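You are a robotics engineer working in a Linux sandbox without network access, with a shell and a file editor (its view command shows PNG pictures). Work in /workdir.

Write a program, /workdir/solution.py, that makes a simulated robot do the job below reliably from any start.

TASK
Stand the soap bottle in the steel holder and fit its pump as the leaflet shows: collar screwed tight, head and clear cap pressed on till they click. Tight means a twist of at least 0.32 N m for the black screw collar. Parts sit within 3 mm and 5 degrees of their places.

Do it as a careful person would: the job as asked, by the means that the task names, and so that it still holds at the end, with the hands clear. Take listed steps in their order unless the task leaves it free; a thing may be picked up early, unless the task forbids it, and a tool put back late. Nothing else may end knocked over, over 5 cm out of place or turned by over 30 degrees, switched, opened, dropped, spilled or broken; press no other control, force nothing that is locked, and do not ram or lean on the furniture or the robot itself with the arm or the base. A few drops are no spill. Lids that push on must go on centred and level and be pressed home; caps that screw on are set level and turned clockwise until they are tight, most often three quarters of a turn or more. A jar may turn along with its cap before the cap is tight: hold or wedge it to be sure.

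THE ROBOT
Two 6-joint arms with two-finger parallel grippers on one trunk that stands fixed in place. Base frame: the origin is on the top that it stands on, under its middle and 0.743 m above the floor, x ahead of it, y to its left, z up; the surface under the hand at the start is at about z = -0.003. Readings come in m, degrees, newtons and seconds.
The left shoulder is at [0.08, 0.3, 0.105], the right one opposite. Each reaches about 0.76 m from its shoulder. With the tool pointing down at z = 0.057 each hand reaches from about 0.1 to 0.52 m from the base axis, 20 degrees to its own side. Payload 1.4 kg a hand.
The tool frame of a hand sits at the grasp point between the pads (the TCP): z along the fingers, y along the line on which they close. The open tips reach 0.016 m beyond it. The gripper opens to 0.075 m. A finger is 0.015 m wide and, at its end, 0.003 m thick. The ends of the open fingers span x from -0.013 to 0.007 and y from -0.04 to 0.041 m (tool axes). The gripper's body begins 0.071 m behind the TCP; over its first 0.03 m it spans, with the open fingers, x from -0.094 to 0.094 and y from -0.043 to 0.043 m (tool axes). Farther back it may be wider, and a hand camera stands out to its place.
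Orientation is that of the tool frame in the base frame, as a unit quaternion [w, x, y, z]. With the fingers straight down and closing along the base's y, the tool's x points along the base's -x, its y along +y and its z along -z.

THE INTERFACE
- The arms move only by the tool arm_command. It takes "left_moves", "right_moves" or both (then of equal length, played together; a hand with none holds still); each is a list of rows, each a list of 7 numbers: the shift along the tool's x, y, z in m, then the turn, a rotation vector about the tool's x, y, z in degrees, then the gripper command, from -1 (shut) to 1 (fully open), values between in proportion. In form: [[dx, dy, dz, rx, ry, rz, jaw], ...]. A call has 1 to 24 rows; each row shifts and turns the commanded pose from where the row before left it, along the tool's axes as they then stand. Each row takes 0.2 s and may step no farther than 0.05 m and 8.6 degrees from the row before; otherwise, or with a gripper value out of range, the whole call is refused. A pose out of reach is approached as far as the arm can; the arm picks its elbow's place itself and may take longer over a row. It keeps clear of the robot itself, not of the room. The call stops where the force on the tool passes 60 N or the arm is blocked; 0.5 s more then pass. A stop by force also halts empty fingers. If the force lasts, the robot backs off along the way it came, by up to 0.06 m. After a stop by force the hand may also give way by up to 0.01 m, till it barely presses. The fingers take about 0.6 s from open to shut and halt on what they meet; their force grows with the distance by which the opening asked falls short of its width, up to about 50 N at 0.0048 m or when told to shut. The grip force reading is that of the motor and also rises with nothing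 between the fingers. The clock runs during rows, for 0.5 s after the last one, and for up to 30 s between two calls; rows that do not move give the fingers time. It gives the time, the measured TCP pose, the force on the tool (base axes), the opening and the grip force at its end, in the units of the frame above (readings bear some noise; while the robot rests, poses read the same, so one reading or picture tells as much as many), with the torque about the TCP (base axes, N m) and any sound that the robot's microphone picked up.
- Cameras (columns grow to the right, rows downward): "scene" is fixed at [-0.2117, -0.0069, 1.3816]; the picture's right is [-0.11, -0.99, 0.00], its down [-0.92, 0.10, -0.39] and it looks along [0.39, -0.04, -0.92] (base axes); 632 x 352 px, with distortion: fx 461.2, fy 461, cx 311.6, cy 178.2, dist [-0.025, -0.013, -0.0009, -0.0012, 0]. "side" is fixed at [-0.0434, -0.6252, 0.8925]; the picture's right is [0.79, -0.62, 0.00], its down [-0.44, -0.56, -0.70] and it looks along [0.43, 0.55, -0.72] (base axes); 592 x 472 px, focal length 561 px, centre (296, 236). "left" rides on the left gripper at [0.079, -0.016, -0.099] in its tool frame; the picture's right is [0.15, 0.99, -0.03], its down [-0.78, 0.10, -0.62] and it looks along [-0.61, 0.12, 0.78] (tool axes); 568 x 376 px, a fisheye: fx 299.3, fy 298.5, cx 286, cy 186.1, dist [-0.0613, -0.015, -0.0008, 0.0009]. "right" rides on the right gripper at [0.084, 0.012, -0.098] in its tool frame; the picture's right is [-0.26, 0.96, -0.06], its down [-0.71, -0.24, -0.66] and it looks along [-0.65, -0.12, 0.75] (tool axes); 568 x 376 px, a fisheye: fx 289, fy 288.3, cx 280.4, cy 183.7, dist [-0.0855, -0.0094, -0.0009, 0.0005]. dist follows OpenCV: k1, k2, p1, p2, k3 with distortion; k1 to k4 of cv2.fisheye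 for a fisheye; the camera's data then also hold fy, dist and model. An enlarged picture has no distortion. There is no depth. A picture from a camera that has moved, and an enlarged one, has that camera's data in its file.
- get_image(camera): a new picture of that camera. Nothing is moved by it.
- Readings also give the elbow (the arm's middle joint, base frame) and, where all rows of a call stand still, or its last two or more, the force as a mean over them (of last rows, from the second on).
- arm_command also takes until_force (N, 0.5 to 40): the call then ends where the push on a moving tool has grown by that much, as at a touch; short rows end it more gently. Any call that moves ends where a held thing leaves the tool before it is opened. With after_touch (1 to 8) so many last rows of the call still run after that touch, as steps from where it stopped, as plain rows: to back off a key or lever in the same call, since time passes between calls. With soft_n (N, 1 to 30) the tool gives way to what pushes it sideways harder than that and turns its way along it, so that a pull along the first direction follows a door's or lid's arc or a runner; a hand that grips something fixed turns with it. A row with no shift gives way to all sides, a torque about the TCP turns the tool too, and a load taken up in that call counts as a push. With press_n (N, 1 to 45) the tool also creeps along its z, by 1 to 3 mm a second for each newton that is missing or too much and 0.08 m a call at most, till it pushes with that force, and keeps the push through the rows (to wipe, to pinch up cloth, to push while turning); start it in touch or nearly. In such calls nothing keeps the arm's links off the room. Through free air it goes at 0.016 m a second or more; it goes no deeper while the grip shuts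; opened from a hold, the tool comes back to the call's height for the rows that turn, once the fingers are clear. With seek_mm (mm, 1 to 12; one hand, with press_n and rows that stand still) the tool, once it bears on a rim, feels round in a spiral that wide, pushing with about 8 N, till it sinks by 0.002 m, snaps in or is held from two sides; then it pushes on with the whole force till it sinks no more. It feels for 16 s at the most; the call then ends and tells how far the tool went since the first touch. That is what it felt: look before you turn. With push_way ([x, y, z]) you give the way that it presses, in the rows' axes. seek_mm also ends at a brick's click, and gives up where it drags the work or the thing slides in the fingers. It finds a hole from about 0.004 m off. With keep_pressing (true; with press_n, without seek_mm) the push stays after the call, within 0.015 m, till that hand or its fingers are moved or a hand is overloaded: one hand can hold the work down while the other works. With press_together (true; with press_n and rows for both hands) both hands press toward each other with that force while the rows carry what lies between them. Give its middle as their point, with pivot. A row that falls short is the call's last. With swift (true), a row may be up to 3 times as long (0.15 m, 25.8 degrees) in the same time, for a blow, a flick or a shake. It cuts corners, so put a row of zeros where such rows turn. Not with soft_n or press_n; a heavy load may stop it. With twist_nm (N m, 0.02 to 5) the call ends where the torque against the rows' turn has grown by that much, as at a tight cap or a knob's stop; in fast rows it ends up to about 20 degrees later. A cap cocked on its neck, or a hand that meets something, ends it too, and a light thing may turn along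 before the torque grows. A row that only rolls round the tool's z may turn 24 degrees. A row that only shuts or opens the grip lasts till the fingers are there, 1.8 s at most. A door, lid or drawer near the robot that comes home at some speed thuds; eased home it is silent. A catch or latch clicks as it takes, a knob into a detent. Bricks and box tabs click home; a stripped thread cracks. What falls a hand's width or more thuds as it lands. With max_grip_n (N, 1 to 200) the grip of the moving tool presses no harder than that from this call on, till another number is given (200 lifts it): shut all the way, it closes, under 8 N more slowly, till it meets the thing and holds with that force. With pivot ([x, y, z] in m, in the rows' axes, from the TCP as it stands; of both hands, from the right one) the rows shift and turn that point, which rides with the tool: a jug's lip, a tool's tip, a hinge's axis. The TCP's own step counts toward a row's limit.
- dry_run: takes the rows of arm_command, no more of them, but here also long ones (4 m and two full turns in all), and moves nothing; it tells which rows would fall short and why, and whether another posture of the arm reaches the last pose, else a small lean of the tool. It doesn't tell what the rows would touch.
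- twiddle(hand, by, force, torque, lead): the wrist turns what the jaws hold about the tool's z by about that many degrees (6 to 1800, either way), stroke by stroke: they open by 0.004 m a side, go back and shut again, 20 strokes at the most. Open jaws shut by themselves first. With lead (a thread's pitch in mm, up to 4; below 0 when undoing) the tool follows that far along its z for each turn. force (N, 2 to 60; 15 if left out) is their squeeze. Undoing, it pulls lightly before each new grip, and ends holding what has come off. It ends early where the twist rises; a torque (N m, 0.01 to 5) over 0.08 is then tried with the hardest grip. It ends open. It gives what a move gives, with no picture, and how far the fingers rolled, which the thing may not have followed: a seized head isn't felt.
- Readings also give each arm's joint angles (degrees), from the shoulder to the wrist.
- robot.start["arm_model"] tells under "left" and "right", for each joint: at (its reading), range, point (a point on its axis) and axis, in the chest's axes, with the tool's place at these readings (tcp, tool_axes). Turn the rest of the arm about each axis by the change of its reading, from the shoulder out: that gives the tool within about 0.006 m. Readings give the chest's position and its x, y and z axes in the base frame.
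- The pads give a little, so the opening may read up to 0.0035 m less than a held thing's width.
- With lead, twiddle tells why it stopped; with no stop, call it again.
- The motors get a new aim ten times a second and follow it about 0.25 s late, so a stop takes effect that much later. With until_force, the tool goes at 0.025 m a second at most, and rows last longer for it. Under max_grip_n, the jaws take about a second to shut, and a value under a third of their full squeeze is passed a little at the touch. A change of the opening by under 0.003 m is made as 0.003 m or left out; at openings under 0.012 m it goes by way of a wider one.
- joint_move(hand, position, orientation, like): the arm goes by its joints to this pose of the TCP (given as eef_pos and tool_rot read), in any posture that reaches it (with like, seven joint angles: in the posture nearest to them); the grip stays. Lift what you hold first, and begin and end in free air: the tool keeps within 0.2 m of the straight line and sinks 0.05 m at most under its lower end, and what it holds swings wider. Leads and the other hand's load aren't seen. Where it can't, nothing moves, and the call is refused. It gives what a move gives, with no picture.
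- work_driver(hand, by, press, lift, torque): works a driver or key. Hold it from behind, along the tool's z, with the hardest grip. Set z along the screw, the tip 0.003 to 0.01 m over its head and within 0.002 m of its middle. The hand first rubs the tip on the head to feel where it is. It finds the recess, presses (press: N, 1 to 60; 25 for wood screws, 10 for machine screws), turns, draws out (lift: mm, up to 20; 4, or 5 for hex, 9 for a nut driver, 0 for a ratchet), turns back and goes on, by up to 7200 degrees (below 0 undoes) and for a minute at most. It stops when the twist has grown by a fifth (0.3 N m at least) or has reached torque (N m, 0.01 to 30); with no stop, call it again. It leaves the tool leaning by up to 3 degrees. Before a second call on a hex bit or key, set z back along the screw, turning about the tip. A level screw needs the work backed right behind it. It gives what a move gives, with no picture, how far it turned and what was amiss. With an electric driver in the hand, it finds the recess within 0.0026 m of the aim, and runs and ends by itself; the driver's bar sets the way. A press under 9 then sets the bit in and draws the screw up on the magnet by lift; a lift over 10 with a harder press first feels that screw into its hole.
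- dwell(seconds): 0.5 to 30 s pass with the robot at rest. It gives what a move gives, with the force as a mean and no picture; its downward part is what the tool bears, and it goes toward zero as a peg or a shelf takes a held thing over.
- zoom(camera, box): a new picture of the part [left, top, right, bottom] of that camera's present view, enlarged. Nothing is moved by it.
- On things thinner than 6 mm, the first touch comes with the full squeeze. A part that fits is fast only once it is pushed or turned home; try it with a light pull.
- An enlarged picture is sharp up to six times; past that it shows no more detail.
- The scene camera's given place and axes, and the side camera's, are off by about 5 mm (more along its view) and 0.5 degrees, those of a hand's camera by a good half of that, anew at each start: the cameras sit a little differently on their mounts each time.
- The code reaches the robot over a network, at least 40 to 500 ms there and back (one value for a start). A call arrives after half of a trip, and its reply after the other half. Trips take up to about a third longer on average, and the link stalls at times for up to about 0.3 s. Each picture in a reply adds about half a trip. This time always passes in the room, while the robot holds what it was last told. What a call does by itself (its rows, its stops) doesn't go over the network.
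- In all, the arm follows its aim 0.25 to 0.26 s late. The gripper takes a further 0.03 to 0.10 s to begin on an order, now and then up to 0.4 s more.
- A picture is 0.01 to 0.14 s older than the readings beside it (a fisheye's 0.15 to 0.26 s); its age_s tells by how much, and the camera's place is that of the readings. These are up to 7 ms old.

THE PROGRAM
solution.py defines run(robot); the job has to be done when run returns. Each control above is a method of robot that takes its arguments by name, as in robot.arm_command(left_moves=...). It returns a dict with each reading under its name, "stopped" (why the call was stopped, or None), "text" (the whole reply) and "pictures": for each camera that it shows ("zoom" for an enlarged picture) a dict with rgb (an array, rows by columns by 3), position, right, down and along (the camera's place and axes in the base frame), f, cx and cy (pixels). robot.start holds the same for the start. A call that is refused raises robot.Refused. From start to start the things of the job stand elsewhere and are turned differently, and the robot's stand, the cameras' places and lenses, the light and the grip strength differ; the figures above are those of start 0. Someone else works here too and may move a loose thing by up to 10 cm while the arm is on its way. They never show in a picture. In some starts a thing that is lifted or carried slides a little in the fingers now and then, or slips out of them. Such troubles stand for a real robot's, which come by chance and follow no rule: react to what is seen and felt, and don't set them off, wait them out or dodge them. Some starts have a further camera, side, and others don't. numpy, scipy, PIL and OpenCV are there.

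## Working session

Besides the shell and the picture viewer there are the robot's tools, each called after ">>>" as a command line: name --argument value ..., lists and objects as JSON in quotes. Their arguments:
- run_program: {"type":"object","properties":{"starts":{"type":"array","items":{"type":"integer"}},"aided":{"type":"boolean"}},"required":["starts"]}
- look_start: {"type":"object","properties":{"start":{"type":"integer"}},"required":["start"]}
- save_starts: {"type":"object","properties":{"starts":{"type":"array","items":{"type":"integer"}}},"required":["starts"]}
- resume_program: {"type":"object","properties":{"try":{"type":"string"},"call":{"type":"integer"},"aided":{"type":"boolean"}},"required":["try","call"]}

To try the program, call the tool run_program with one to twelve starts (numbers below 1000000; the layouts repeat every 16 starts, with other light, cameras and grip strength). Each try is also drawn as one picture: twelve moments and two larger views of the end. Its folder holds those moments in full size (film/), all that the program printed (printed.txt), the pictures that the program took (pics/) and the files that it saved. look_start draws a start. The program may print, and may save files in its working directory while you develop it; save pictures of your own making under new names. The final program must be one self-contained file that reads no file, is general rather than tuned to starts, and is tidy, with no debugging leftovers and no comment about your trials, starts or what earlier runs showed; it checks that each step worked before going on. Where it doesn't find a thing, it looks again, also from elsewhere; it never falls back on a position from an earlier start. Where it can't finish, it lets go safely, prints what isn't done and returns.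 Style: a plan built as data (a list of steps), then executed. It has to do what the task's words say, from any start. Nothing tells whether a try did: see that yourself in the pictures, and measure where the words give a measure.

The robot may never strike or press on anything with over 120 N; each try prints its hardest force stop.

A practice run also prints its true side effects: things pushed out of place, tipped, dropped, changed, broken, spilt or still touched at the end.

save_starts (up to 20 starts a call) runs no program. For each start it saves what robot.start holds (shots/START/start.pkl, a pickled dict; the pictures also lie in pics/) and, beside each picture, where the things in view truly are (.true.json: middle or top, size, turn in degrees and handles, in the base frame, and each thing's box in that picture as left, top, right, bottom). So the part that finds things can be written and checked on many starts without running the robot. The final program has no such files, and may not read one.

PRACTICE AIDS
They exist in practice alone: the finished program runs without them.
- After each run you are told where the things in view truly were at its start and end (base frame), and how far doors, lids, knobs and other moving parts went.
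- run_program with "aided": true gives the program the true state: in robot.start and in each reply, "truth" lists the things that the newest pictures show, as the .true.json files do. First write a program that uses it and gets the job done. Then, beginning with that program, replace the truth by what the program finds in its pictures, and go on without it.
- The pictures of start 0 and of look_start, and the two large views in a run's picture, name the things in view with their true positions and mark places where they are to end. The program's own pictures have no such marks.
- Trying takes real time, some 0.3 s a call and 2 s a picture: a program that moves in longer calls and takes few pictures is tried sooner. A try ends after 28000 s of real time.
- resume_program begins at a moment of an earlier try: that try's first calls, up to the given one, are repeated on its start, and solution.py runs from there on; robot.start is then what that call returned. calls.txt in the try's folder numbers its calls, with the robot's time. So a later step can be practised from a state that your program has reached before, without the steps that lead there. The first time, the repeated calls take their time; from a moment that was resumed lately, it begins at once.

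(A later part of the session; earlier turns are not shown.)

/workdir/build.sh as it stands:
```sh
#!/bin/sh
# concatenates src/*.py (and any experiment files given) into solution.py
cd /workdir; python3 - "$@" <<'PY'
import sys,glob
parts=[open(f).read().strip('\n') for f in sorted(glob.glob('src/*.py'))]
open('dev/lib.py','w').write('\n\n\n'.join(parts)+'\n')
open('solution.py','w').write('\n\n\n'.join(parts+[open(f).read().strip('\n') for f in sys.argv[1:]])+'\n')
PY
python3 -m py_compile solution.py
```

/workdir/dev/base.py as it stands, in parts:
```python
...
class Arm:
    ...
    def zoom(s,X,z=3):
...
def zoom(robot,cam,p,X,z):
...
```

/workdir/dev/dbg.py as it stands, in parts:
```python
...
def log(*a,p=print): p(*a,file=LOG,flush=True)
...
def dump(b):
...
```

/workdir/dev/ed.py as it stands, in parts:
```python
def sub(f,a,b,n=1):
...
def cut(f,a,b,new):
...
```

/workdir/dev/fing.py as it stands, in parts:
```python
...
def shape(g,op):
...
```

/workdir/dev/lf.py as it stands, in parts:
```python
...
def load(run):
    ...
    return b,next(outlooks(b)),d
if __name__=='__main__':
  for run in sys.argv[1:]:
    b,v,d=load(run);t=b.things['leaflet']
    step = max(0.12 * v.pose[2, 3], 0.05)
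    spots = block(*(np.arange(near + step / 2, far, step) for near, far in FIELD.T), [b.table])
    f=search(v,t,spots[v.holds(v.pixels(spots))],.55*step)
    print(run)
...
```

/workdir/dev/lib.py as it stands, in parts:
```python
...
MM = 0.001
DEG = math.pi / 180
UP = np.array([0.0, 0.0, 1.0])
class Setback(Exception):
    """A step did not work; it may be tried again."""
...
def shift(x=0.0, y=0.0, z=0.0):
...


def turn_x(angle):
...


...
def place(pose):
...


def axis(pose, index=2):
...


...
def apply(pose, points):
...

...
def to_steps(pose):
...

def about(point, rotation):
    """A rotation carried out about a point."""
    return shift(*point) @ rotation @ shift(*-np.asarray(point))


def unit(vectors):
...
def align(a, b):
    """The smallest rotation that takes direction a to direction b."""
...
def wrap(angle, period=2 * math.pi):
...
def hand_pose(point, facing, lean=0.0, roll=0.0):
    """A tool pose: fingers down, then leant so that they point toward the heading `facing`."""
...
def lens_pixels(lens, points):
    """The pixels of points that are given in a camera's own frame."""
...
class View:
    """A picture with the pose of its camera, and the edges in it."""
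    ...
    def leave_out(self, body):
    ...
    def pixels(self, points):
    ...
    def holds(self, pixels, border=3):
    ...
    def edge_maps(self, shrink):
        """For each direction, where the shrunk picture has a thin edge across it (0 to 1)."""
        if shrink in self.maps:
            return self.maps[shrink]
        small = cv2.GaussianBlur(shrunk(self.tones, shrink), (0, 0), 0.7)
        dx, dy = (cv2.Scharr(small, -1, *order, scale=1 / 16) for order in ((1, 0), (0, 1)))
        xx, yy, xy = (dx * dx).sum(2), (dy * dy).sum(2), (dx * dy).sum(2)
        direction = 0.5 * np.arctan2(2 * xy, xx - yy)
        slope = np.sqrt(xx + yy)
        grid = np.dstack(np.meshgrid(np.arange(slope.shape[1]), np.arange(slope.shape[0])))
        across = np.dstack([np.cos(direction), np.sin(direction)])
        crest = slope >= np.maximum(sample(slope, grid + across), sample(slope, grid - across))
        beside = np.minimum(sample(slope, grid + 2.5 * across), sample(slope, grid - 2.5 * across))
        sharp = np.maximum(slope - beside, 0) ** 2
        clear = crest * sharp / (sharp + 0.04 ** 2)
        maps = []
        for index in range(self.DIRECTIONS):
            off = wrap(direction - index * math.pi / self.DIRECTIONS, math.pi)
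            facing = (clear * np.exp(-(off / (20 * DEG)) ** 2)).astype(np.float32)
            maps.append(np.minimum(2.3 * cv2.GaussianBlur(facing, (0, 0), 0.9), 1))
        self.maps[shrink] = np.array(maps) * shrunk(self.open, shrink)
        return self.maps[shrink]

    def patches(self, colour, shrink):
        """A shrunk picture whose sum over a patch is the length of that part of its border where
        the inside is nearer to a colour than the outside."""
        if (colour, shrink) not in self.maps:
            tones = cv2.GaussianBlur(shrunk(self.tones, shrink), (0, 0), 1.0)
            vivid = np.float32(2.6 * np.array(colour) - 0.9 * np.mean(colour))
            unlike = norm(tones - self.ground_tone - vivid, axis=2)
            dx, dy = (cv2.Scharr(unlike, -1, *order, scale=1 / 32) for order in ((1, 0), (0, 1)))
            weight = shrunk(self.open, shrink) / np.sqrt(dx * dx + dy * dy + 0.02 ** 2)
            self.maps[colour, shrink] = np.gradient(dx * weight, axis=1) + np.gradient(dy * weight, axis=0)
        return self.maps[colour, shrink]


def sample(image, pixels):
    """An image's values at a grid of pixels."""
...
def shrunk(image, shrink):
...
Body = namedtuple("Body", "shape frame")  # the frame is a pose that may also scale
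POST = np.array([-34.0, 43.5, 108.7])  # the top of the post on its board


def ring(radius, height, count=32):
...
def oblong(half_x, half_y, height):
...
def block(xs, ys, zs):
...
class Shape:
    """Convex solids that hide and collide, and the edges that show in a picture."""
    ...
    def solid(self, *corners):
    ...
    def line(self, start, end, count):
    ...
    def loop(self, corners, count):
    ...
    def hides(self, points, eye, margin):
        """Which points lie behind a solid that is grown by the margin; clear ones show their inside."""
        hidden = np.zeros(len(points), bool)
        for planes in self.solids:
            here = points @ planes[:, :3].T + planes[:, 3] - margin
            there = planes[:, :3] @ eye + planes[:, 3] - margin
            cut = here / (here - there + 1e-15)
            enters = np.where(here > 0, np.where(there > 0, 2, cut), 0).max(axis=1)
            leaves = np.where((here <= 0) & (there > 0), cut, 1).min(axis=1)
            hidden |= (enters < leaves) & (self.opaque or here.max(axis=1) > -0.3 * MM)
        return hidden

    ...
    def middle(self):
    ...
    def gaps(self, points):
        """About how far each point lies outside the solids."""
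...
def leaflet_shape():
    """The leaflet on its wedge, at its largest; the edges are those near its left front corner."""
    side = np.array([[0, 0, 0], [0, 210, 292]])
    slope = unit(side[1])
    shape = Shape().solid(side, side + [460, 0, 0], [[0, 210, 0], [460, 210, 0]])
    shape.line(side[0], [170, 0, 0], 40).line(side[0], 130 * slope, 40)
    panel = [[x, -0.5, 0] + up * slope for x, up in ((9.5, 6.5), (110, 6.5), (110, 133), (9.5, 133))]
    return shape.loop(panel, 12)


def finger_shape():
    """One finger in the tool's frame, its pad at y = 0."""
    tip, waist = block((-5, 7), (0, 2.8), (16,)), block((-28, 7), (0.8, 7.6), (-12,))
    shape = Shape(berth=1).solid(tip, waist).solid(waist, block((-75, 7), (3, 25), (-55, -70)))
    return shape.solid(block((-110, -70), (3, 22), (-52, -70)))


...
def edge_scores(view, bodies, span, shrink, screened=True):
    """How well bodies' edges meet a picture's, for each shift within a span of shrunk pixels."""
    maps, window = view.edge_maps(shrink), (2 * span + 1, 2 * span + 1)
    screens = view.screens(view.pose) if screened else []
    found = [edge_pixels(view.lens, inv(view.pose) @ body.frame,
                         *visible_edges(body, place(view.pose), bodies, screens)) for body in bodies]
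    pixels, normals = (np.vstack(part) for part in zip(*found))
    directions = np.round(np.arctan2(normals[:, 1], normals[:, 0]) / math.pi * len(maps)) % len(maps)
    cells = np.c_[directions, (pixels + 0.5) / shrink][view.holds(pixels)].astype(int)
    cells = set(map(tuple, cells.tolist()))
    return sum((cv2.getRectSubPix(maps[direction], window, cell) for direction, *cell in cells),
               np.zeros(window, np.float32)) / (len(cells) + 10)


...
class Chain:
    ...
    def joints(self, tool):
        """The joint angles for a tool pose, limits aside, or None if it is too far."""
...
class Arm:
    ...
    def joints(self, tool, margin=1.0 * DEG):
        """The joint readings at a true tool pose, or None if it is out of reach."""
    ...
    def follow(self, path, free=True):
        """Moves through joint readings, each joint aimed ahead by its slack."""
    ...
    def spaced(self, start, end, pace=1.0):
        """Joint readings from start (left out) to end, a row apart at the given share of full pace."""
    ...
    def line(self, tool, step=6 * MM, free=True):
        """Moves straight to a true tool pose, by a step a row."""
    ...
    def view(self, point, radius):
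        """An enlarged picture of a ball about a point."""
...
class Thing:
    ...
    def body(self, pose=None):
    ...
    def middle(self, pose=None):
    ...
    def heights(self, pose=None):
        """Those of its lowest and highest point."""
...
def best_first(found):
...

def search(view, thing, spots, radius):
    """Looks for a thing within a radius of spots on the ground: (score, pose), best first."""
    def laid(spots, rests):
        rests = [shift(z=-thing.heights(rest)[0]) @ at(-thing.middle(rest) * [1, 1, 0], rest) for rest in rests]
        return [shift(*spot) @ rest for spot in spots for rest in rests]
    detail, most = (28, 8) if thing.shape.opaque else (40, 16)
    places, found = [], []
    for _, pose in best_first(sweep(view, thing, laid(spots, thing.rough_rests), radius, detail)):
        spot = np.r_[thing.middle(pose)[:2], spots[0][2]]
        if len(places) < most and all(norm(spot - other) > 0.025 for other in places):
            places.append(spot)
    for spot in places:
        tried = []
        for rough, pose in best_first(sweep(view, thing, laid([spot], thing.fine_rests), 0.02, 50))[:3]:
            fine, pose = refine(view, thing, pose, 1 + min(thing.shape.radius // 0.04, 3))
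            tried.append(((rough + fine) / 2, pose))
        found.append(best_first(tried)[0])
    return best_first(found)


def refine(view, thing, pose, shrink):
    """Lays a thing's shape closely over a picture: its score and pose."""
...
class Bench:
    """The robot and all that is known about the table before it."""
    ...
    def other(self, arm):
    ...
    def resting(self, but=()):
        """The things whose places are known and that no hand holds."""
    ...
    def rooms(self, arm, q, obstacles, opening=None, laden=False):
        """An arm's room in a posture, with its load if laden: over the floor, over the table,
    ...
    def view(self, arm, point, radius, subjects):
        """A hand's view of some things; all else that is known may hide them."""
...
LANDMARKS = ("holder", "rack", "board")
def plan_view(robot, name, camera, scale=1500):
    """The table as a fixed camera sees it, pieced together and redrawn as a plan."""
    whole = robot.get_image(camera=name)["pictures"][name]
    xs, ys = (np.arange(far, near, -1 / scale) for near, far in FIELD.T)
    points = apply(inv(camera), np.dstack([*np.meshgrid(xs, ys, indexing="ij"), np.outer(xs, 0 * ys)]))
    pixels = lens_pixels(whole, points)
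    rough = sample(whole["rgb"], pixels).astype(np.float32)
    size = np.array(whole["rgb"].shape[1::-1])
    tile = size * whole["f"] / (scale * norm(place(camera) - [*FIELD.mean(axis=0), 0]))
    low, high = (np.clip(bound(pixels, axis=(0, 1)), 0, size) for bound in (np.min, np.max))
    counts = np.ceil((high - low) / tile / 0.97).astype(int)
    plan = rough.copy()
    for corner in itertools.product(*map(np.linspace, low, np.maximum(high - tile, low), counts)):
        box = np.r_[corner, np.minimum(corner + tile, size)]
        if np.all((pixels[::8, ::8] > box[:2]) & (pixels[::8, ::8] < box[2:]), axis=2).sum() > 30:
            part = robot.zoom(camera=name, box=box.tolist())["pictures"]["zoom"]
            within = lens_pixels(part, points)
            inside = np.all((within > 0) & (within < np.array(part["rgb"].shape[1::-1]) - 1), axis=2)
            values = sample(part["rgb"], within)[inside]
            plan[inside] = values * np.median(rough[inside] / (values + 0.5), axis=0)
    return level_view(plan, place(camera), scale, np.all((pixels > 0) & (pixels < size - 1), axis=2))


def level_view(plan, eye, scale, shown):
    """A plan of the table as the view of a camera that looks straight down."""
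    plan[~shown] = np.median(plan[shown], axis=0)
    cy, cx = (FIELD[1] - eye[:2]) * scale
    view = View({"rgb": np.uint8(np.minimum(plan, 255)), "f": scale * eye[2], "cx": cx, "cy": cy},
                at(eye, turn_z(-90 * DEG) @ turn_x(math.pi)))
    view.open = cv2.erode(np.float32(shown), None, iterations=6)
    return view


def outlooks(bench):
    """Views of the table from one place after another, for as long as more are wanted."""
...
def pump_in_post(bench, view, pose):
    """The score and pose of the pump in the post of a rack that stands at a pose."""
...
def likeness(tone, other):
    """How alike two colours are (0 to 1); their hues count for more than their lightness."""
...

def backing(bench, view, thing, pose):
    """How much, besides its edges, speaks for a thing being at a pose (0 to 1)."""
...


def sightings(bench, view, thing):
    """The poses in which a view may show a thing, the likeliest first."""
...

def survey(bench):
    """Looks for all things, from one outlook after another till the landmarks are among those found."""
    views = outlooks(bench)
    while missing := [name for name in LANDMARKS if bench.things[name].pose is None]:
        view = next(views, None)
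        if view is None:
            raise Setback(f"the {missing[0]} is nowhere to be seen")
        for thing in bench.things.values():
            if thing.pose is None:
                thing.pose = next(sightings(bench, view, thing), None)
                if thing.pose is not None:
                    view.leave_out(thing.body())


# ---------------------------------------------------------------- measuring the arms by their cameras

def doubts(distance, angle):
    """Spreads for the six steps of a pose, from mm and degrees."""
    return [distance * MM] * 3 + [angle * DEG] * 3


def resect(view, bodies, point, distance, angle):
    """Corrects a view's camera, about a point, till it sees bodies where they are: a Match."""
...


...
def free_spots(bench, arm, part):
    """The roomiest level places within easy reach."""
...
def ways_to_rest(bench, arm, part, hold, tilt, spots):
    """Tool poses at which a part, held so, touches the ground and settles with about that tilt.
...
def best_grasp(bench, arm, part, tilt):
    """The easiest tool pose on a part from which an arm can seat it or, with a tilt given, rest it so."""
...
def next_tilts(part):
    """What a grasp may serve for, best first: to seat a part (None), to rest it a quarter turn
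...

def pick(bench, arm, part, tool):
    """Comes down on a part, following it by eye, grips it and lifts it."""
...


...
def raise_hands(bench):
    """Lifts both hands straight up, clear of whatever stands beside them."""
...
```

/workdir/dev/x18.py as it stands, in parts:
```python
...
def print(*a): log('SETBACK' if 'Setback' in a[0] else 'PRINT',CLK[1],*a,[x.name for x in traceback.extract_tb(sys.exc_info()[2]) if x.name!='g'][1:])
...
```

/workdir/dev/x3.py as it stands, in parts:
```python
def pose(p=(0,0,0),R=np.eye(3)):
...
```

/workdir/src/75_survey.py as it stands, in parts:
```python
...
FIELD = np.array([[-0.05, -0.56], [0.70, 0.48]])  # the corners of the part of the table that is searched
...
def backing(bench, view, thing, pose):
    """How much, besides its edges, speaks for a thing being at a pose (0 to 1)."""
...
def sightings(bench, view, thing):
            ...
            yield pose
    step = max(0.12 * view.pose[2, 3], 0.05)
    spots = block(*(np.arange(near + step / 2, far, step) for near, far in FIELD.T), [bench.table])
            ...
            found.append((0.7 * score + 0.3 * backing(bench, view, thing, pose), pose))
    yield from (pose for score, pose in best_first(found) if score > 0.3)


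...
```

```bash
cd /workdir && cp -r src /tmp/src047 && cat dev/ed.py && python - <<'E'
import sys; sys.path.insert(0,'dev')
from ed import *
# search filter
sub('60','''def search(view, thing, spots, radius):
    """Looks for a thing within a radius of spots on the ground: (score, pose), best first."""''','''def search(view, thing, spots, radius, possible):
    """Looks for a thing within a radius of spots on the ground: possible (score, pose), best first."""''')
sub('60','''    detail, most = (28, 8) if thing.shape.opaque else (40, 16)
''','''    detail, most = {"cap": (40, 16), "leaflet": (28, 16)}.get(thing.name, (28, 8))
''')
sub('60','''        if len(places) < most and all(norm(spot - other) > 0.025 for other in places):''','''        if len(places) < most and all(norm(spot - other) > 0.025 for other in places) and possible(pose):''')
sub('60','''    return best_first(found)


def refine''','''    return [(score, pose) for score, pose in best_first(found) if possible(pose)]


def refine''')
cut('75','''    step = max(0.12''','''    yield from (pose''','''    others = [other.body() for other in bench.resting([thing])]

    def possible(pose):
        return (all(shape.gaps(apply(inv(frame), [thing.middle(pose)]))[0] > 0 for shape, frame in others)
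                and any(norm(place(pose) - arm.chain.base) < 0.575 for arm in bench.arms)
                and all(norm(place(pose) - point) > 0.03 for point in thing.not_at))
    step = max(0.12 * view.pose[2, 3], 0.05)
    spots = block(*(np.arange(near + step / 2, far, step) for near, far in FIELD.T), [bench.table])
    found = [(0.7 * score + 0.3 * backing(bench, view, thing, pose), pose) for score, pose
             in search(view, thing, spots[view.holds(view.pixels(spots))], 0.55 * step, possible)]
''')
E
sed -n 76,98p src/75_survey.py
```

```text
def sub(f,a,b,n=1):
    import glob
    f=f if '/' in f else glob.glob(f'/workdir/src/{f}*')[0]
    s=open(f).read(); assert a in s,(f,a); open(f,'w').write(s.replace(a,b,n))
def cut(f,a,b,new):
    import glob
    f=f if '/' in f else glob.glob(f'/workdir/src/{f}*')[0]
    s=open(f).read(); i=s.index(a); j=s.index(b,i) if b else len(s); open(f,'w').write(s[:i]+new+s[j:])
    if thing.name == "leaflet":  # the paper has to end at this corner
        beside = block(range(-70, -10, 5), (2, 5), (0,)), block(range(20, 100, 5), (-20, -8), (0,))
        signs += [np.std(view.tone(apply(frame, patch * MM)) - tone) / 0.06 for patch in beside]
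    return min(signs)


def sightings(bench, view, thing):
    """The poses in which a view may show a thing, the likeliest first."""
    if thing.name == "pump" and bench.things["rack"].pose is not None:
        score, pose = pump_in_post(bench, view, bench.things["rack"].pose)
        if score > 0.42:
            yield pose
    others = [other.body() for other in bench.resting([thing])]

    def possible(pose):
        return (all(shape.gaps(apply(inv(frame), [thing.middle(pose)]))[0] > 0 for shape, frame in others)
                and any(norm(place(pose) - arm.chain.base) < 0.575 for arm in bench.arms)
                and all(norm(place(pose) - point) > 0.03 for point in thing.not_at))
    step = max(0.12 * view.pose[2, 3], 0.05)
    spots = block(*(np.arange(near + step / 2, far, step) for near, far in FIELD.T), [bench.table])
    found = [(0.7 * score + 0.3 * backing(bench, view, thing, pose), pose) for score, pose
             in search(view, thing, spots[view.holds(view.pixels(spots))], 0.55 * step, possible)]
    yield from (pose for score, pose in best_first(found) if score > 0.3)
```

```bash
cd /workdir && python - <<'E'
import sys; sys.path.insert(0,'dev')
from ed import *
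cut('75','''    whole = robot.get_image''','''def level_view''','''    whole = robot.get_image(camera=name)["pictures"][name]
    xs, ys = (np.arange(far - 2 / scale, near, -5 / scale) for near, far in FIELD.T)
    points = apply(inv(camera), np.dstack([*np.meshgrid(xs, ys, indexing="ij"), np.outer(xs, 0 * ys)]))

    def redrawn(picture):
        fine = cv2.resize(np.float32(lens_pixels(picture, points)), None, fx=5, fy=5)
        shown = cv2.inRange(fine, (0, 0), [side - 1 for side in picture["rgb"].shape[1::-1]]) > 0
        return sample(picture["rgb"], fine), shown
    pixels, size = lens_pixels(whole, points), np.array(whole["rgb"].shape[1::-1])
    tile = size * whole["f"] / (scale * norm(place(camera) - [*FIELD.mean(axis=0), 0]))
    low, high = (np.clip(bound(pixels, axis=(0, 1)), 0, size) for bound in (np.min, np.max))
    counts = np.ceil((high - low) / tile / 0.97).astype(int)
    rough, covered = redrawn(whole)
    plan = rough.copy()
    for corner in itertools.product(*map(np.linspace, low, np.maximum(high - tile, low), counts)):
        box = np.r_[corner, np.minimum(corner + tile, size)]
        if np.all((pixels > box[:2]) & (pixels < box[2:]), axis=2).sum() > 80:
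            part, inside = redrawn(robot.zoom(camera=name, box=box.tolist())["pictures"]["zoom"])
            gain = np.median(rough[inside] / (part[inside] + 0.5), axis=0)
            plan[inside] = np.minimum(gain * part[inside], 255)
    return level_view(plan, place(camera), scale, covered)


''')
sub('75','''View({"rgb": np.uint8(np.minimum(plan, 255)), "f"''','''View({"rgb": plan, "f"''')
cut('30','''        grid = np.dstack(np.meshgrid(np.arange''','''    def patches''','''        grid = np.dstack(np.indices(slope.shape, np.float32)[::-1])
        across = np.dstack([np.cos(direction), np.sin(direction)])
        crest = slope >= np.maximum(sample(slope, grid + across), sample(slope, grid - across))
        beside = np.minimum(sample(slope, grid + 2.5 * across), sample(slope, grid - 2.5 * across))
        sharp = np.maximum(slope - beside, 0) ** 2
        clear = crest * sharp / (sharp + 0.04 ** 2)
        self.maps[shrink], full = [], 255 * shrunk(self.open, shrink)
        for index in range(self.DIRECTIONS):
            off = wrap(direction - index * math.pi / self.DIRECTIONS, math.pi)
            facing = cv2.GaussianBlur(clear * np.exp(-(off / (20 * DEG)) ** 2), (0, 0), 0.9)
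            self.maps[shrink].append(np.uint8(np.minimum(2.3 * facing, 1) * full + 0.5))
        return self.maps[shrink]

''')
sub('30','has a thin edge across it (0 to 1)','has a thin edge across it (0 to 255)')
sub('50','''    return sum((cv2.getRectSubPix(maps[direction], window, cell) for direction, *cell in cells),
               np.zeros(window, np.float32)) / (len(cells) + 10)''','''    return sum((cv2.getRectSubPix(maps[direction], window, cell) for direction, *cell in cells),
               np.zeros(window, np.float32)) / 255 / (len(cells) + 10)''')
cut('dev/lf.py',"    f=search(",None,'''    f=search(v,t,spots[v.holds(v.pixels(spots))],.55*step,lambda pose:any(norm(place(pose) - arm.chain.base) < 0.575 for arm in b.arms))
    f=best_first([(.7*s+.3*backing(b,v,t,p),s,backing(b,v,t,p),p) for s,p in f]);g=[x for x in f if norm(place(x[3]-f[0][3]))>.04]
    print(run,*['| %.2f %.2f %.2f %s'%(*x[:3],(place(x[3])*1000)[:2].astype(int)) for x in [f[0],*g[:2]]],flush=True)
''')
sub('dev/lf.py',"    b,v,d=load(run);","    b,v,d=load(run) if '/' in run else __import__('sv').load(int(run))[1:];")
E
./build.sh; cat dev/par.sh; time dev/par.sh dev/lf.py $(for d in runs/04[167]_* runs/03[89]_*; do ls $d/plan*.jpg >/dev/null 2>&1 && ls $d/state*.pkl >/dev/null 2>&1 && echo $d; done) $(seq 0 29)
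```

```text
#!/bin/bash
# dev/par.sh script args... : splits args over two processes
export OMP_NUM_THREADS=1; S=$1; shift; A=(); B=(); i=0
for x in "$@"; do if ((i++%2)); then B+=($x); else A+=($x); fi; done
python3 $S "${A[@]}" > /tmp/o0 2>&1 & python3 $S "${B[@]}" > /tmp/o1 2>&1; wait; cat /tmp/o0 /tmp/o1 | sort -n -s -k1,1
runs/041_start35 | 0.77 0.72 0.90 [435 -48] | 0.57 0.43 0.90 [ 416 -499] | 0.56 0.41 0.90 [ 409 -495]
runs/046_start40 | 0.70 0.65 0.81 [399 -92] | 0.45 0.63 0.03 [510 -97] | 0.41 0.55 0.10 [ 408 -293]
runs/046_start47 | 0.59 0.58 0.63 [ 500 -262] | 0.36 0.47 0.08 [ 480 -457] | 0.34 0.42 0.16 [ 241 -410]
runs/047_start48 | 0.59 0.69 0.36 [ 462 -106] | 0.41 0.57 0.04 [ 484 -323] | 0.40 0.55 0.04 [ 479 -279]
runs/047_start50 | 0.69 0.63 0.82 [ 518 -208] | 0.39 0.52 0.07 [ 498 -309] | 0.38 0.53 0.05 [ 490 -368]
runs/047_start53 | 0.74 0.66 0.92 [ 380 -187] | 0.48 0.30 0.90 [ 379 -261] | 0.42 0.57 0.08 [ 407 -401]
runs/047_start55 | 0.73 0.66 0.89 [ 454 -191] | 0.55 0.38 0.94 [ 450 -354] | 0.43 0.25 0.84 [ 281 -133]
runs/047_start59 | 0.62 0.59 0.67 [ 483 -194] | 0.49 0.57 0.31 [-40 260] | 0.36 0.47 0.09 [ 495 -425]
runs/038_start21 | 0.73 0.62 0.98 [ 383 -194] | 0.47 0.58 0.23 [ 405 -370] | 0.42 0.50 0.23 [ 392 -272]
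runs/039_start21 | 0.73 0.62 0.98 [ 383 -194] | 0.48 0.57 0.27 [ 405 -370] | 0.41 0.51 0.19 [ 419 -414]
0 | 0.67 0.57 0.89 [ 470 -230] | 0.53 0.66 0.22 [ 462 -117] | 0.51 0.63 0.22 [ 462 -117]
runs/041_start40 | 0.70 0.66 0.81 [399 -92] | 0.47 0.63 0.10 [510 -97] | 0.42 0.54 0.13 [ 408 -293]
runs/046_start45 | 0.68 0.60 0.86 [452 -40] | 0.41 0.52 0.17 [ 472 -199] | 0.41 0.52 0.15 [ 472 -199]
runs/046_start62 | 0.71 0.69 0.76 [481  -6] | 0.47 0.64 0.06 [551 -94] | 0.46 0.65 0.03 [ 592 -145]
runs/047_start49 | 0.71 0.64 0.86 [ 450 -227] | 0.42 0.49 0.26 [ 457 -326] | 0.39 0.55 0.04 [ 466 -428]
runs/047_start52 | 0.78 0.70 0.95 [ 408 -137] | 0.43 0.60 0.05 [ 403 -354] | 0.43 0.56 0.12 [ 403 -313]
runs/047_start54 | 0.68 0.62 0.82 [ 453 -122] | 0.44 0.59 0.09 [ 432 -302] | 0.43 0.58 0.08 [ 428 -415]
runs/047_start57 | 0.65 0.65 0.65 [ 404 -234] | 0.44 0.58 0.12 [ 393 -349] | 0.42 0.55 0.09 [ 386 -454]
runs/047_start60 | 0.49 0.64 0.16 [ 410 -214] | 0.47 0.58 0.20 [ 408 -320] | 0.46 0.55 0.27 [422 -93]
runs/038_start3 | 0.78 0.73 0.90 [437 -61] | 0.48 0.59 0.24 [ 423 -283] | 0.45 0.61 0.09 [ 417 -283]
runs/039_start3 | 0.78 0.73 0.90 [437 -61] | 0.48 0.58 0.24 [ 423 -283] | 0.46 0.61 0.09 [ 417 -283]
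1 | 0.71 0.66 0.81 [ 456 -233] | 0.45 0.28 0.85 [ 421 -331] | 0.45 0.27 0.86 [ 499 -481]
2 | 0.70 0.60 0.93 [ 498 -201] | 0.38 0.39 0.36 [ 474 -358] | 0.36 0.35 0.38 [ 205 -293]
3 | 0.78 0.73 0.89 [437 -61] | 0.46 0.57 0.19 [ 423 -283] | 0.45 0.61 0.06 [ 426 -179]
4 | 0.74 0.65 0.96 [ 412 -136] | 0.39 0.55 0.01 [ 404 -422] | 0.38 0.53 0.04 [ 405 -314]
5 | 0.67 0.61 0.79 [ 391 -196] | 0.39 0.55 0.03 [ 419 -412] | 0.36 0.49 0.04 [ 533 -209]
6 | 0.73 0.70 0.80 [ 459 -121] | 0.43 0.60 0.05 [ 453 -302] | 0.42 0.58 0.05 [ 455 -235]
7 | 0.63 0.60 0.70 [ 467 -186] | 0.39 0.53 0.07 [ 574 -199] | 0.36 0.47 0.12 [ 571 -199]
8 | 0.77 0.72 0.89 [ 398 -102] | 0.53 0.36 0.93 [ 398 -264] | 0.46 0.63 0.06 [ 521 -107]
9 | 0.70 0.67 0.77 [ 413 -235] | 0.41 0.57 0.04 [ 391 -454] | 0.40 0.54 0.09 [ 395 -413]
10 | 0.69 0.63 0.82 [421 -92] | 0.55 0.42 0.86 [ 415 -259] | 0.50 0.38 0.78 [ 441 -508]
11 | 0.80 0.74 0.94 [ 462 -179] | 0.47 0.60 0.17 [ 474 -405] | 0.46 0.58 0.18 [ 479 -404]
12 | 0.79 0.77 0.82 [ 429 -102] | 0.50 0.66 0.12 [ 423 -222] | 0.47 0.65 0.03 [ 418 -328]
13 | 0.61 0.68 0.43 [447 -40] | 0.45 0.47 0.41 [454 -99] | 0.45 0.51 0.31 [ 466 -200]
14 | 0.78 0.71 0.95 [477  -9] | 0.69 0.57 0.96 [384 480] | 0.63 0.48 0.97 [408 452]
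15 | 0.74 0.72 0.79 [ 481 -249] | 0.37 0.51 0.02 [ 464 -445] | 0.32 0.31 0.35 [ 267 -418]
16 | 0.59 0.62 0.54 [ 462 -114] | 0.53 0.62 0.32 [ 467 -226] | 0.44 0.60 0.07 [ 476 -325]
17 | 0.67 0.72 0.56 [468 -15] | 0.43 0.41 0.46 [431 -38] | 0.39 0.53 0.05 [ 579 -155]
18 | 0.65 0.71 0.51 [ 467 -241] | 0.48 0.53 0.38 [ 587 -252] | 0.43 0.52 0.21 [ 474 -403]
19 | 0.68 0.61 0.85 [ 511 -200] | 0.44 0.32 0.70 [ 468 -460] | 0.42 0.45 0.36 [ 255 -138]
20 | 0.66 0.71 0.54 [446 -57] | 0.44 0.60 0.07 [ 424 -282] | 0.44 0.60 0.08 [ 424 -282]
21 | 0.70 0.70 0.70 [ 413 -135] | 0.45 0.62 0.04 [ 410 -349] | 0.45 0.62 0.04 [ 410 -311]
22 | 0.73 0.62 0.98 [ 383 -194] | 0.55 0.36 0.98 [ 388 -263] | 0.50 0.61 0.23 [ 397 -308]
23 | 0.72 0.66 0.88 [ 457 -130] | 0.43 0.59 0.05 [ 450 -353] | 0.38 0.54 0.00 [ 448 -428]
24 | 0.65 0.59 0.78 [ 465 -194] | 0.38 0.52 0.03 [ 574 -215] | 0.36 0.50 0.03 [ 572 -215]
25 | 0.69 0.65 0.77 [412 -95] | 0.39 0.44 0.29 [272  76] | 0.39 0.46 0.23 [347 -97]
26 | 0.64 0.60 0.74 [ 436 -246] | 0.39 0.52 0.11 [ 553 -329] | 0.38 0.52 0.03 [ 409 -318]
27 | 0.75 0.70 0.85 [441 -34] | 0.43 0.45 0.38 [ 455 -193] | 0.38 0.52 0.04 [ 459 -194]
28 | 0.68 0.59 0.90 [ 485 -260] | 0.40 0.55 0.05 [ 468 -454] | 0.39 0.55 0.03 [ 560 -250]
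29 | 0.75 0.72 0.80 [457 -17] | 0.53 0.42 0.77 [ 563 -161] | 0.50 0.67 0.11 [ 529 -109]
real	2m49.532s
user	3m20.824s
sys	1m27.002s
```

```bash
cd /workdir && python - <<'E'
import sys; sys.path.insert(0,'dev')
from ed import *
cut('75','''def backing(''','''def sightings''','''def first_panel(view, leaflet, pose):
    """How sure it is that a pose is that of the leaflet's corner: bold numerals head the panels
    to its right, and the lines don't go on to its left."""
    signs = [1 - refine(view, leaflet, pose @ shift(-0.1), 4)[0] / 0.65]
    for left in (6, 105):
        patch = apply(pose @ LEAFLET_FACE, block(range(left, left + 28, 2), range(100, 138, 2), (0,)) * MM)
        tones = sample(view.smooth, [view.pixels(patch)]).mean(axis=2)
        signs.append((np.median(tones) - np.percentile(tones, 5)) / 0.6)
    return min(signs)


def backing(bench, view, thing, pose):
    """How much, besides its edges, speaks for a thing being at a pose (0 to 1)."""
    if thing.name == "rack":
        return pump_in_post(bench, view, pose)[0]
    if thing.name == "leaflet":
        return first_panel(view, thing, pose)
    frame, points = thing.body(pose).frame, thing.shape.points
    tone = view.tone(apply(frame, 0.6 * points + 0.4 * points.mean(axis=0)))
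    return likeness(tone - view.ground_tone, thing.colour)


''')
cut('40','''    side = np.array([[0, 0, 0], [0, 210''','''def finger_shape''','''    side = np.array([[0, 0, 0], [0, 210, 292]])
    shape = Shape().solid(side, side + [460, 0, 0], [[0, 210, 0], [460, 210, 0]])
    shape.line(side[0], [170, 0, 0], 40).line(side[0], 130 * unit(side[1]), 40)
    return shape.loop(apply(LEAFLET_FACE, oblong(50.25, 63.25, 0.4) + [59.75, 69.5, 0]), 12)


''')
sub('40','''POST = np.array([-34.0, 43.5, 108.7])  # the top of the post on its board
''','''POST = np.array([-34.0, 43.5, 108.7])  # the top of the post on its board
LEAFLET_FACE = turn_x(54.3 * DEG)
''')
E
./build.sh;  time dev/par.sh dev/lf.py $(for d in runs/04[167]_* runs/039_*; do ls $d/plan*.jpg >/dev/null 2>&1 && ls $d/state*.pkl >/dev/null 2>&1 && echo $d; done) $(seq 0 29) | cut -d'|' -f1-3 | sed 's/runs\///; s/  */ /g'
```

```text
041_start35 | 0.67 0.70 0.62 [435 -48] | 0.55 0.47 0.72 [ 541 -440] 
046_start40 | 0.67 0.65 0.72 [399 -92] | 0.63 0.63 0.62 [510 -97] 
046_start47 | 0.60 0.57 0.66 [ 500 -262] | 0.42 0.47 0.30 [ 480 -457] 
047_start48 | 0.67 0.69 0.64 [ 462 -106] | 0.46 0.54 0.28 [ 485 -279] 
047_start50 | 0.63 0.64 0.62 [ 512 -208] | 0.51 0.46 0.62 [ 598 -241] 
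047_start53 | 0.65 0.66 0.64 [ 380 -187] | 0.58 0.50 0.77 [ 544 -197] 
047_start55 | 0.67 0.66 0.70 [ 454 -191] | 0.59 0.56 0.67 [ 555 -208] 
047_start59 | 0.63 0.59 0.73 [ 483 -194] | 0.42 0.41 0.44 [ 488 -382] 
039_start21 | 0.63 0.62 0.64 [ 383 -194] | 0.54 0.44 0.76 [ 550 -212] 
0 | 0.65 0.66 0.64 [ 462 -117] | 0.46 0.58 0.17 [ 479 -333] 
041_start40 | 0.67 0.65 0.70 [399 -92] | 0.63 0.63 0.62 [510 -97] 
046_start45 | 0.61 0.59 0.66 [455 -43] | 0.45 0.52 0.28 [ 472 -199] 
046_start62 | 0.65 0.69 0.55 [481 -6] | 0.53 0.47 0.68 [558 33] 
047_start49 | 0.66 0.64 0.69 [ 455 -228] | 0.59 0.54 0.70 [ 550 -250] 
047_start52 | 0.66 0.70 0.57 [ 408 -137] | 0.56 0.56 0.57 [ 548 -163] 
047_start54 | 0.64 0.62 0.69 [ 452 -122] | 0.52 0.45 0.67 [ 573 -187] 
047_start57 | 0.64 0.65 0.63 [ 404 -234] | 0.55 0.52 0.62 [ 546 -278] 
047_start60 | 0.58 0.55 0.66 [422 -93] | 0.52 0.64 0.25 [ 409 -214] 
039_start3 | 0.71 0.74 0.65 [437 -61] | 0.54 0.52 0.60 [ 546 -453] 
1 | 0.67 0.66 0.67 [ 456 -233] | 0.58 0.55 0.67 [ 560 -260] 
2 | 0.63 0.62 0.65 [ 497 -201] | 0.44 0.38 0.57 [ 414 -219] 
3 | 0.71 0.73 0.67 [437 -61] | 0.48 0.56 0.29 [ 432 -179] 
4 | 0.67 0.65 0.71 [ 412 -136] | 0.54 0.49 0.66 [ 540 -180] 
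5 | 0.61 0.62 0.59 [ 391 -196] | 0.53 0.49 0.62 [ 533 -209] 
6 | 0.67 0.70 0.59 [ 459 -121] | 0.50 0.59 0.28 [ 453 -303] 
7 | 0.64 0.63 0.67 [ 469 -186] | 0.55 0.53 0.62 [ 574 -199] 
8 | 0.69 0.72 0.63 [ 398 -102] | 0.63 0.61 0.67 [ 522 -107] 
9 | 0.65 0.67 0.61 [ 413 -235] | 0.55 0.51 0.65 [ 545 -285] 
10 | 0.66 0.63 0.70 [421 -92] | 0.58 0.54 0.65 [ 551 -109] 
11 | 0.70 0.74 0.59 [ 462 -179] | 0.48 0.60 0.21 [ 475 -408] 
12 | 0.71 0.77 0.55 [ 429 -102] | 0.55 0.67 0.27 [ 423 -222] 
13 | 0.67 0.68 0.63 [447 -40] | 0.60 0.57 0.68 [520 -23] 
14 | 0.67 0.71 0.59 [477 -9] | 0.48 0.65 0.09 [ 550 -100] 
15 | 0.69 0.71 0.63 [ 481 -249] | 0.51 0.45 0.66 [ 581 -247] 
16 | 0.64 0.61 0.69 [ 462 -114] | 0.46 0.58 0.19 [ 473 -287] 
17 | 0.68 0.71 0.62 [468 -15] | 0.46 0.53 0.31 [ 579 -155] 
18 | 0.68 0.71 0.63 [ 467 -241] | 0.49 0.57 0.30 [ 478 -442] 
19 | 0.62 0.61 0.65 [ 506 -200] | 0.44 0.46 0.39 [ 485 -395] 
20 | 0.69 0.71 0.63 [446 -57] | 0.50 0.59 0.29 [ 434 -175] 
21 | 0.68 0.70 0.62 [ 413 -135] | 0.60 0.53 0.74 [ 539 -168] 
22 | 0.63 0.62 0.65 [ 383 -194] | 0.54 0.45 0.73 [ 506 -207] 
23 | 0.65 0.65 0.64 [ 457 -130] | 0.47 0.52 0.35 [ 452 -320] 
24 | 0.63 0.59 0.71 [ 465 -194] | 0.56 0.52 0.66 [ 574 -215] 
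25 | 0.66 0.67 0.63 [407 -95] | 0.45 0.52 0.29 [530 -95] 
26 | 0.65 0.60 0.77 [ 436 -246] | 0.54 0.48 0.68 [ 518 -307] 
27 | 0.67 0.70 0.61 [441 -34] | 0.44 0.52 0.26 [ 459 -194] 
28 | 0.60 0.55 0.69 [ 559 -251] | 0.59 0.58 0.62 [ 480 -264] 
29 | 0.68 0.73 0.58 [457 -17] | 0.46 0.58 0.18 [ 566 -158] 
real	2m34.781s
user	3m42.353s
sys	0m57.024s
```

```bash
cd /workdir && python - <<'E'
import sys; sys.path.insert(0,'dev')
from ed import *
cut('75','''def first_panel(''','''def backing''','''def first_panel(view, leaflet, pose):
    """How sure it is that a pose is that of the leaflet's corner: its lines don't go on to the left,
    bold numerals head the panels, and the paper's colour ends there."""
    def patch(xs, ys):
        return apply(pose @ LEAFLET_FACE, block(xs, ys, (0,)) * MM)
    signs = [1 - refine(view, leaflet, pose @ shift(-0.1), 4)[0] / 0.65]
    for left in (6, 105):
        tones = sample(view.smooth, [view.pixels(patch(range(left, left + 28), range(100, 138)))])
        signs.append(np.ptp(np.percentile(tones.mean(axis=2), (5, 50))) / 0.6)
    paper = view.tone(patch(range(10, 170, 5), range(10, 130, 5)))
    beside = patch(range(-70, -10, 5), (2, 5)), patch(range(20, 100, 5), (-30, -12))
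    return min(signs) * min(1.4, *(0.4 + np.std(view.tone(points) - paper) / 0.06 for points in beside))


''')
E
./build.sh;  time dev/par.sh dev/lf.py $(for d in runs/04[167]_* runs/039_*; do ls $d/plan*.jpg >/dev/null 2>&1 && ls $d/state*.pkl >/dev/null 2>&1 && echo $d; done) $(seq 0 29) | sed 's/runs\/...\_start/s/; s/\[ */[/g' | awk '{printf "%s %s/%s%s%s  ", $1,$3,$9,$6,$7}'
```

```text
s35 0.75/0.55[435-48]  s40 0.76/0.54[399-92]  s47 0.68/0.37[500-262]  s48 0.67/0.42[462-106]  s50 0.70/0.45[512-208]  s53 0.73/0.46[380-187]  s55 0.75/0.51[454-191]  s59 0.72/0.41[483-194]  s21 0.70/0.45[383-194]  0 0.61/0.45[462-117]  s40 0.75/0.55[399-92]  s45 0.69/0.40[455-43]  s62 0.72/0.46[481-6]  s49 0.74/0.48[455-228]  s52 0.73/0.48[408-137]  s54 0.72/0.44[452-122]  s57 0.71/0.44[404-234]  s60 0.53/0.49[422-93]  s3 0.79/0.45[437-61]  1 0.75/0.56[456-233]  2 0.71/0.36[497-201]  3 0.79/0.43[437-61]  4 0.75/0.43[412-136]  5 0.68/0.43[391-196]  6 0.74/0.46[459-121]  7 0.72/0.47[469-186]  8 0.77/0.55[398-102]  9 0.73/0.44[413-235]  10 0.74/0.55[421-92]  11 0.77/0.45[462-179]  12 0.75/0.50[429-102]  13 0.74/0.54[447-40]  14 0.74/0.47[477-9]  15 0.76/0.42[481-249]  16 0.57/0.44[462-114]  17 0.74/0.41[468-15]  18 0.76/0.44[467-241]  19 0.70/0.39[506-200]  20 0.76/0.46[446-57]  21 0.76/0.47[425-136]  22 0.71/0.47[383-194]  23 0.73/0.43[457-130]  24 0.71/0.55[465-194]  25 0.72/0.52[407-95]  26 0.74/0.45[436-246]  27 0.75/0.40[441-34]  28 0.67/0.48[480-264]  29 0.75/0.43[457-17]  
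real	2m23.710s
user	3m44.488s
sys	0m44.959s
```

```bash
cd /workdir && python - <<'E'
import sys; sys.path.insert(0,'dev')
from ed import *
sub('75','''min(signs) * min(1.4, *(0.4 + np.std(view.tone(points) - paper) / 0.06 for points in beside))''','''min(signs) * (1.7 - 1.4 * max(likeness(view.tone(points), paper) for points in beside))''')
cut('75','''def survey(''',None,'''def survey(bench):
    """Looks for all things, from one outlook after another till leaflet and landmarks are found."""
    def missing(*names):
        return [name for name in names if bench.things[name].pose is None]
    for view in outlooks(bench) if missing(*LANDMARKS) else ():
        for thing in map(bench.things.get, missing(*bench.things)):
            thing.pose = next(sightings(bench, view, thing), None)
            if thing.pose is not None:
                view.leave_out(thing.body())
        if not missing("leaflet", *LANDMARKS):
            break
    for name in missing(*LANDMARKS):
        raise Setback(f"the {name} is nowhere to be seen")
''')
E
./build.sh;  time dev/par.sh dev/lf.py runs/047_start{60,48} runs/046_start40 0 16 28 8 10 24 13 | sed 's/runs\/...\_start/s/; s/\[ */[/g' | awk '{printf "%s %s/%s%s%s  ", $1,$3,$9,$6,$7}'; cat dev/x20.py
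```

```text
s60 0.62/0.49[441-96]  s40 0.72/0.52[399-92]  s48 0.68/0.41[462-106]  0 0.68/0.45[462-117]  8 0.75/0.53[398-102]  10 0.75/0.55[421-92]  13 0.73/0.50[447-40]  16 0.64/0.45[462-114]  24 0.68/0.49[465-194]  28 0.63/0.47[485-260]  CALL=385
def run(robot):
    b=restore(robot,'039_start21/state%d'%CALL);collar=b.things['collar']
    def push(self, point, force):
        start, local = self.q, apply(inv(self.tool), point)
        levers = [(point - apply(self.tool_at(start + nudge), local))[2] / 1e-5 for nudge in 1e-5 * np.eye(6)]
        log('levers',np.array(levers))
        for asked in [8,16,24,30,34,36,38,39,40,41,42,44,46,48,50,52,55]:
            aim=start + asked * np.divide(levers, self.STIFFNESS)
            d=to_steps(inv(self.tool)@self.tool_at(aim))
            log(asked,'lag',(aim-self.q)/DEG,'d %.0f %.1f'%(norm(d[:3])*1e3,norm(d[3:])/DEG))
            self.play([aim,aim],free=False);log('    F',self.force,(apply(self.tool,local)-point)*1e3)
        raise Setback('end')
    Arm.push=push
    try: screw_tight(b,collar)
    except Exception as e: log(e)
real	0m38.358s
user	0m48.768s
sys	0m15.791s
```

```bash
cd /workdir && python - <<'E'
import sys; sys.path.insert(0,'dev')
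from ed import *
sub('60','''    return [(score, pose) for score, pose in best_first(found) if possible(pose)]
''','''    return list(distinct((entry for entry in best_first(found) if possible(entry[1])), 30, 20))
''')
sub('60','''def search(''','''def distinct(found, distance, angle):
    """Those of some (score, pose) that lie so many mm or degrees from all earlier ones."""
    kept = []
    for score, pose in found:
        if all(norm(to_steps(inv(pose) @ other) / doubts(distance, angle)) > 1 for other in kept):
            kept.append(pose)
            yield score, pose


def search(''')
cut('80','''def doubts(''','''def resect''','')
sub('10','''def about(''','''def doubts(distance, angle):
    """Spreads for the six steps of a pose, from mm and degrees."""
    return [distance * MM] * 3 + [angle * DEG] * 3


def about(''')
cut('85','''    tried = []
    for _, tool in ways_to_rest''','''def pick(''','''    ways, tried = ways_to_rest(bench, arm, part, arm.hold, tilt, free_spots(bench, arm, part)), []
    for _, tool in itertools.islice(distinct(ways, 40, 25), 20):
        pose = tool @ arm.hold
        along = math.cos(tilt) * UP + math.sin(tilt) * unit(axis(pose) * [1, 1, 0])
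        settled = about(part.middle(pose), align(axis(pose), along)) @ pose
        part.pose = shift(z=part.heights(pose)[0] - part.heights(settled)[0]) @ settled
        if any(best_grasp(bench, arm, part, then) is not None for then in next_tilts(part)[:-1]):
            return tool
        tried.append(tool)
    if not tried:
        raise Setback(f"there is no place to stand the {part.name} up")
    return tried[0]


''')
sub('40','''grown by the margin; clear ones show their inside."""''','''grown by the margin; a clear one hides only its own back."""''')
sub('40','''(self.opaque or here.max(axis=1) > -0.3 * MM)''','''(self.opaque or np.abs(here.max(axis=1)) < 0.4 * MM)''')
E
cat > dev/x22.py <<'E'
def run(robot):
    b=Bench(robot);raise_hands(b)
    for a in b.arms: a.follow(a.spaced(a.q,a.parked))
    rng=np.random.default_rng(1);out=[]
    for a in b.arms:
        obst=[b.stand]
        n=0
        while n<250:
            p=np.array([rng.uniform(-.05,.3),rng.uniform(-.15,.45)*np.sign(a.chain.base[1]),rng.uniform(-.0 if n%2 else -.1,.12)])
            T=hand_pose(p,rng.uniform(-3.2,3.2),rng.uniform(0,1.3),rng.uniform(-3.2,3.2));q=a.joints(T)
            if q is None: continue
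            r=b.rooms(a,q,obst)[2:]
            if not -.02<r.min()<.045: continue
            qs=np.vstack([np.linspace(a.aim,a.aim+.6*(q-a.aim),9)[1:],np.linspace(a.aim+.6*(q-a.aim),q,17)[1:]])
            if min(b.rooms(a,u,obst)[2:].min() for u in qs[:12:2])<.02: continue
            P=[a.chain.tool(u) for u in (a.aim,*qs)];S=[to_steps(inv(x)@y) for x,y in zip(P,P[1:])]
            try: rep=robot.dry_run(**{a.name+'_moves':[[*s[:3].tolist(),*(s[3:]/DEG).tolist(),1] for s in S]})
            except Exception as e: log('refused',e);continue
            n+=1;out.append((a.name,qs,rep['text']))
    pickle.dump((robot.start,out),open('dry.pkl','wb'))
    a=b.arms[1];R=robot
    class P:
        def arm_command(s,**k):
            r=R.arm_command(**k)
            if 'reach' in r['text']: log(r['text'],{k:v for k,v in r.items() if 'left' not in k and k!='text'})
            return r
    a.robot=P()
E
./build.sh dev/dbg.py dev/x22.py
```

```text
(no output)
```

>>> run_program --starts '[53]' --aided true

```text
start 53: the program ran to its end; ended at 75 s after 506 calls; force stops 0; side effects: none; picture: runs/048_start53/film.png
truly, at the start (base frame, m): steel holder middle [0.269, -0.022, 0.01], turned -45.0 degrees; hand soap bottle middle [0.317, 0.114, 0.055], turned 4.0 degrees; foaming pump middle [0.371, 0.209, 0.075], turned -115.0 degrees; black screw collar middle [0.221, -0.213, 0.015], turned -38.0 degrees; white pump head middle [0.294, -0.299, 0.012], turned 9.0 degrees; clear cap middle [0.317, -0.22, 0.021], turned -17.0 degrees; pump leaflet middle [0.509, -0.394, 0.131], turned -82.0 degrees; bottle board middle [0.325, 0.178, 0.049], turned -93.0 degrees; cap board middle [0.271, -0.274, -0.002], turned -100.0 degrees
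truly, at the end (base frame, m): steel holder middle [0.269, -0.022, 0.01], turned -45.0 degrees; hand soap bottle middle [0.317, 0.114, 0.055], turned 4.0 degrees; foaming pump middle [0.371, 0.209, 0.075], turned -115.0 degrees; black screw collar middle [0.221, -0.213, 0.015], turned -38.0 degrees; white pump head middle [0.294, -0.299, 0.012], turned 9.0 degrees; clear cap middle [0.317, -0.22, 0.021], turned -17.0 degrees; cap board middle [0.271, -0.274, -0.002], turned -100.0 degrees; pump leaflet middle [0.509, -0.394, 0.131], turned -82.0 degrees; bottle board middle [0.325, 0.178, 0.049], turned -93.0 degrees
```

```bash
cd /workdir && cat > dev/dr.py <<'E'
import sys,re,pickle,collections; sys.path.insert(0,'dev')
from lib import *
np.set_printoptions(precision=0,suppress=True,linewidth=190)
st,out=pickle.load(open('runs/048_start53/dry.pkl','rb'))
class R: start=st
b=Bench(R);A=dict(left=b.arms[0],right=b.arms[1])
if __name__=='__main__':
  print([t[:420] for _,_,t in out if 'meet' in t][0]); print(collections.Counter(re.sub(r'[\d.]+','',(re.search(r'\(row \d+: ([^;]*)',t) or [0,'ok'])[1]) for _,_,t in out))
E
python dev/dr.py; sed -n 200,232p src/40_shape.py
```

```text
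left hand would fall short: row 15, 16, 17, 18, 19, 20, 21, 22, 23, 24 (row 15: the arm would meet the robot's body; short by 0.006 m and 2.0 degrees; no clear posture reaches the last pose from here; it does with the tool turned by [-3.0, -14.0, -5.0] degrees about the base axes)
Counter({'ok': 419, "the arm would meet the robot's body": 77, 'the arm would meet the other arm': 4})

def finger_edges():
    """The edges of an open finger that its hand's camera sees against the background."""
    shape = Shape().line((7, 3.14, 13), (7, 7.02, -9), 12).line((7, 9.98, -18), (7.1, 23.2, -50), 20)
    shape.line((4, 0.1, 15.1), (-3, 0.1, 15.1), 8).line((-6.6, -0.2, 12), (-31.3, 0.9, -15), 20)
    return shape.line((6.1, 0.3, 16), (6.1, 1.9, 16), 4)


def both_fingers(shape, tool, opening):
    return [Body(shape, tool @ np.diag([1, side, 1, 1]) @ shift(y=opening / 2)) for side in (1, -1)]


def hand_shape(mount):
    """The gripper's body, its motor and its camera, in the tool's frame."""
    camera = apply(mount, block((-13, 13), (-13, 13), (-36, -4)) * MM) / MM
    shape = Shape(berth=5).solid(block((-110, 5), (-60, 60), (-70, -92)))
    shape.solid(ring(30, -90, 10) - [44, 0, 0], ring(30, -200, 10) - [44, 0, 0])
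    return shape.solid(camera, block((-15,), (-7, 7), (-106, -128)))


def link_shapes():
    """Upper arm, forearm and wrist, each in the frame of the joint before it."""
    def hub(x, z, radius, half):
        return np.vstack([ring(radius, y, 8)[:, [0, 2, 1]] + [x, 0, z] for y in (-half, half)])
    upper = Shape(berth=10).solid(hub(0, 0, 36, 48)).solid(hub(0, 0, 30, 30), hub(0, 264, 30, 30))
    fore = Shape(berth=10).solid(hub(0, 0, 36, 48), hub(40, 60, 32, 34))
    wrist = Shape(berth=10).solid(hub(0, 0, 34, 38), ring(32, 100, 8) + [68, 0, 0],
                                  ring(32, 30, 8) + [68, 0, 0])
    return upper, fore.solid(hub(40, 60, 28, 26), hub(245, 60, 30, 30)), wrist


def stand_shape(bases):
    """The robot's fixed parts: the mast in the middle and the arms' feet."""
```

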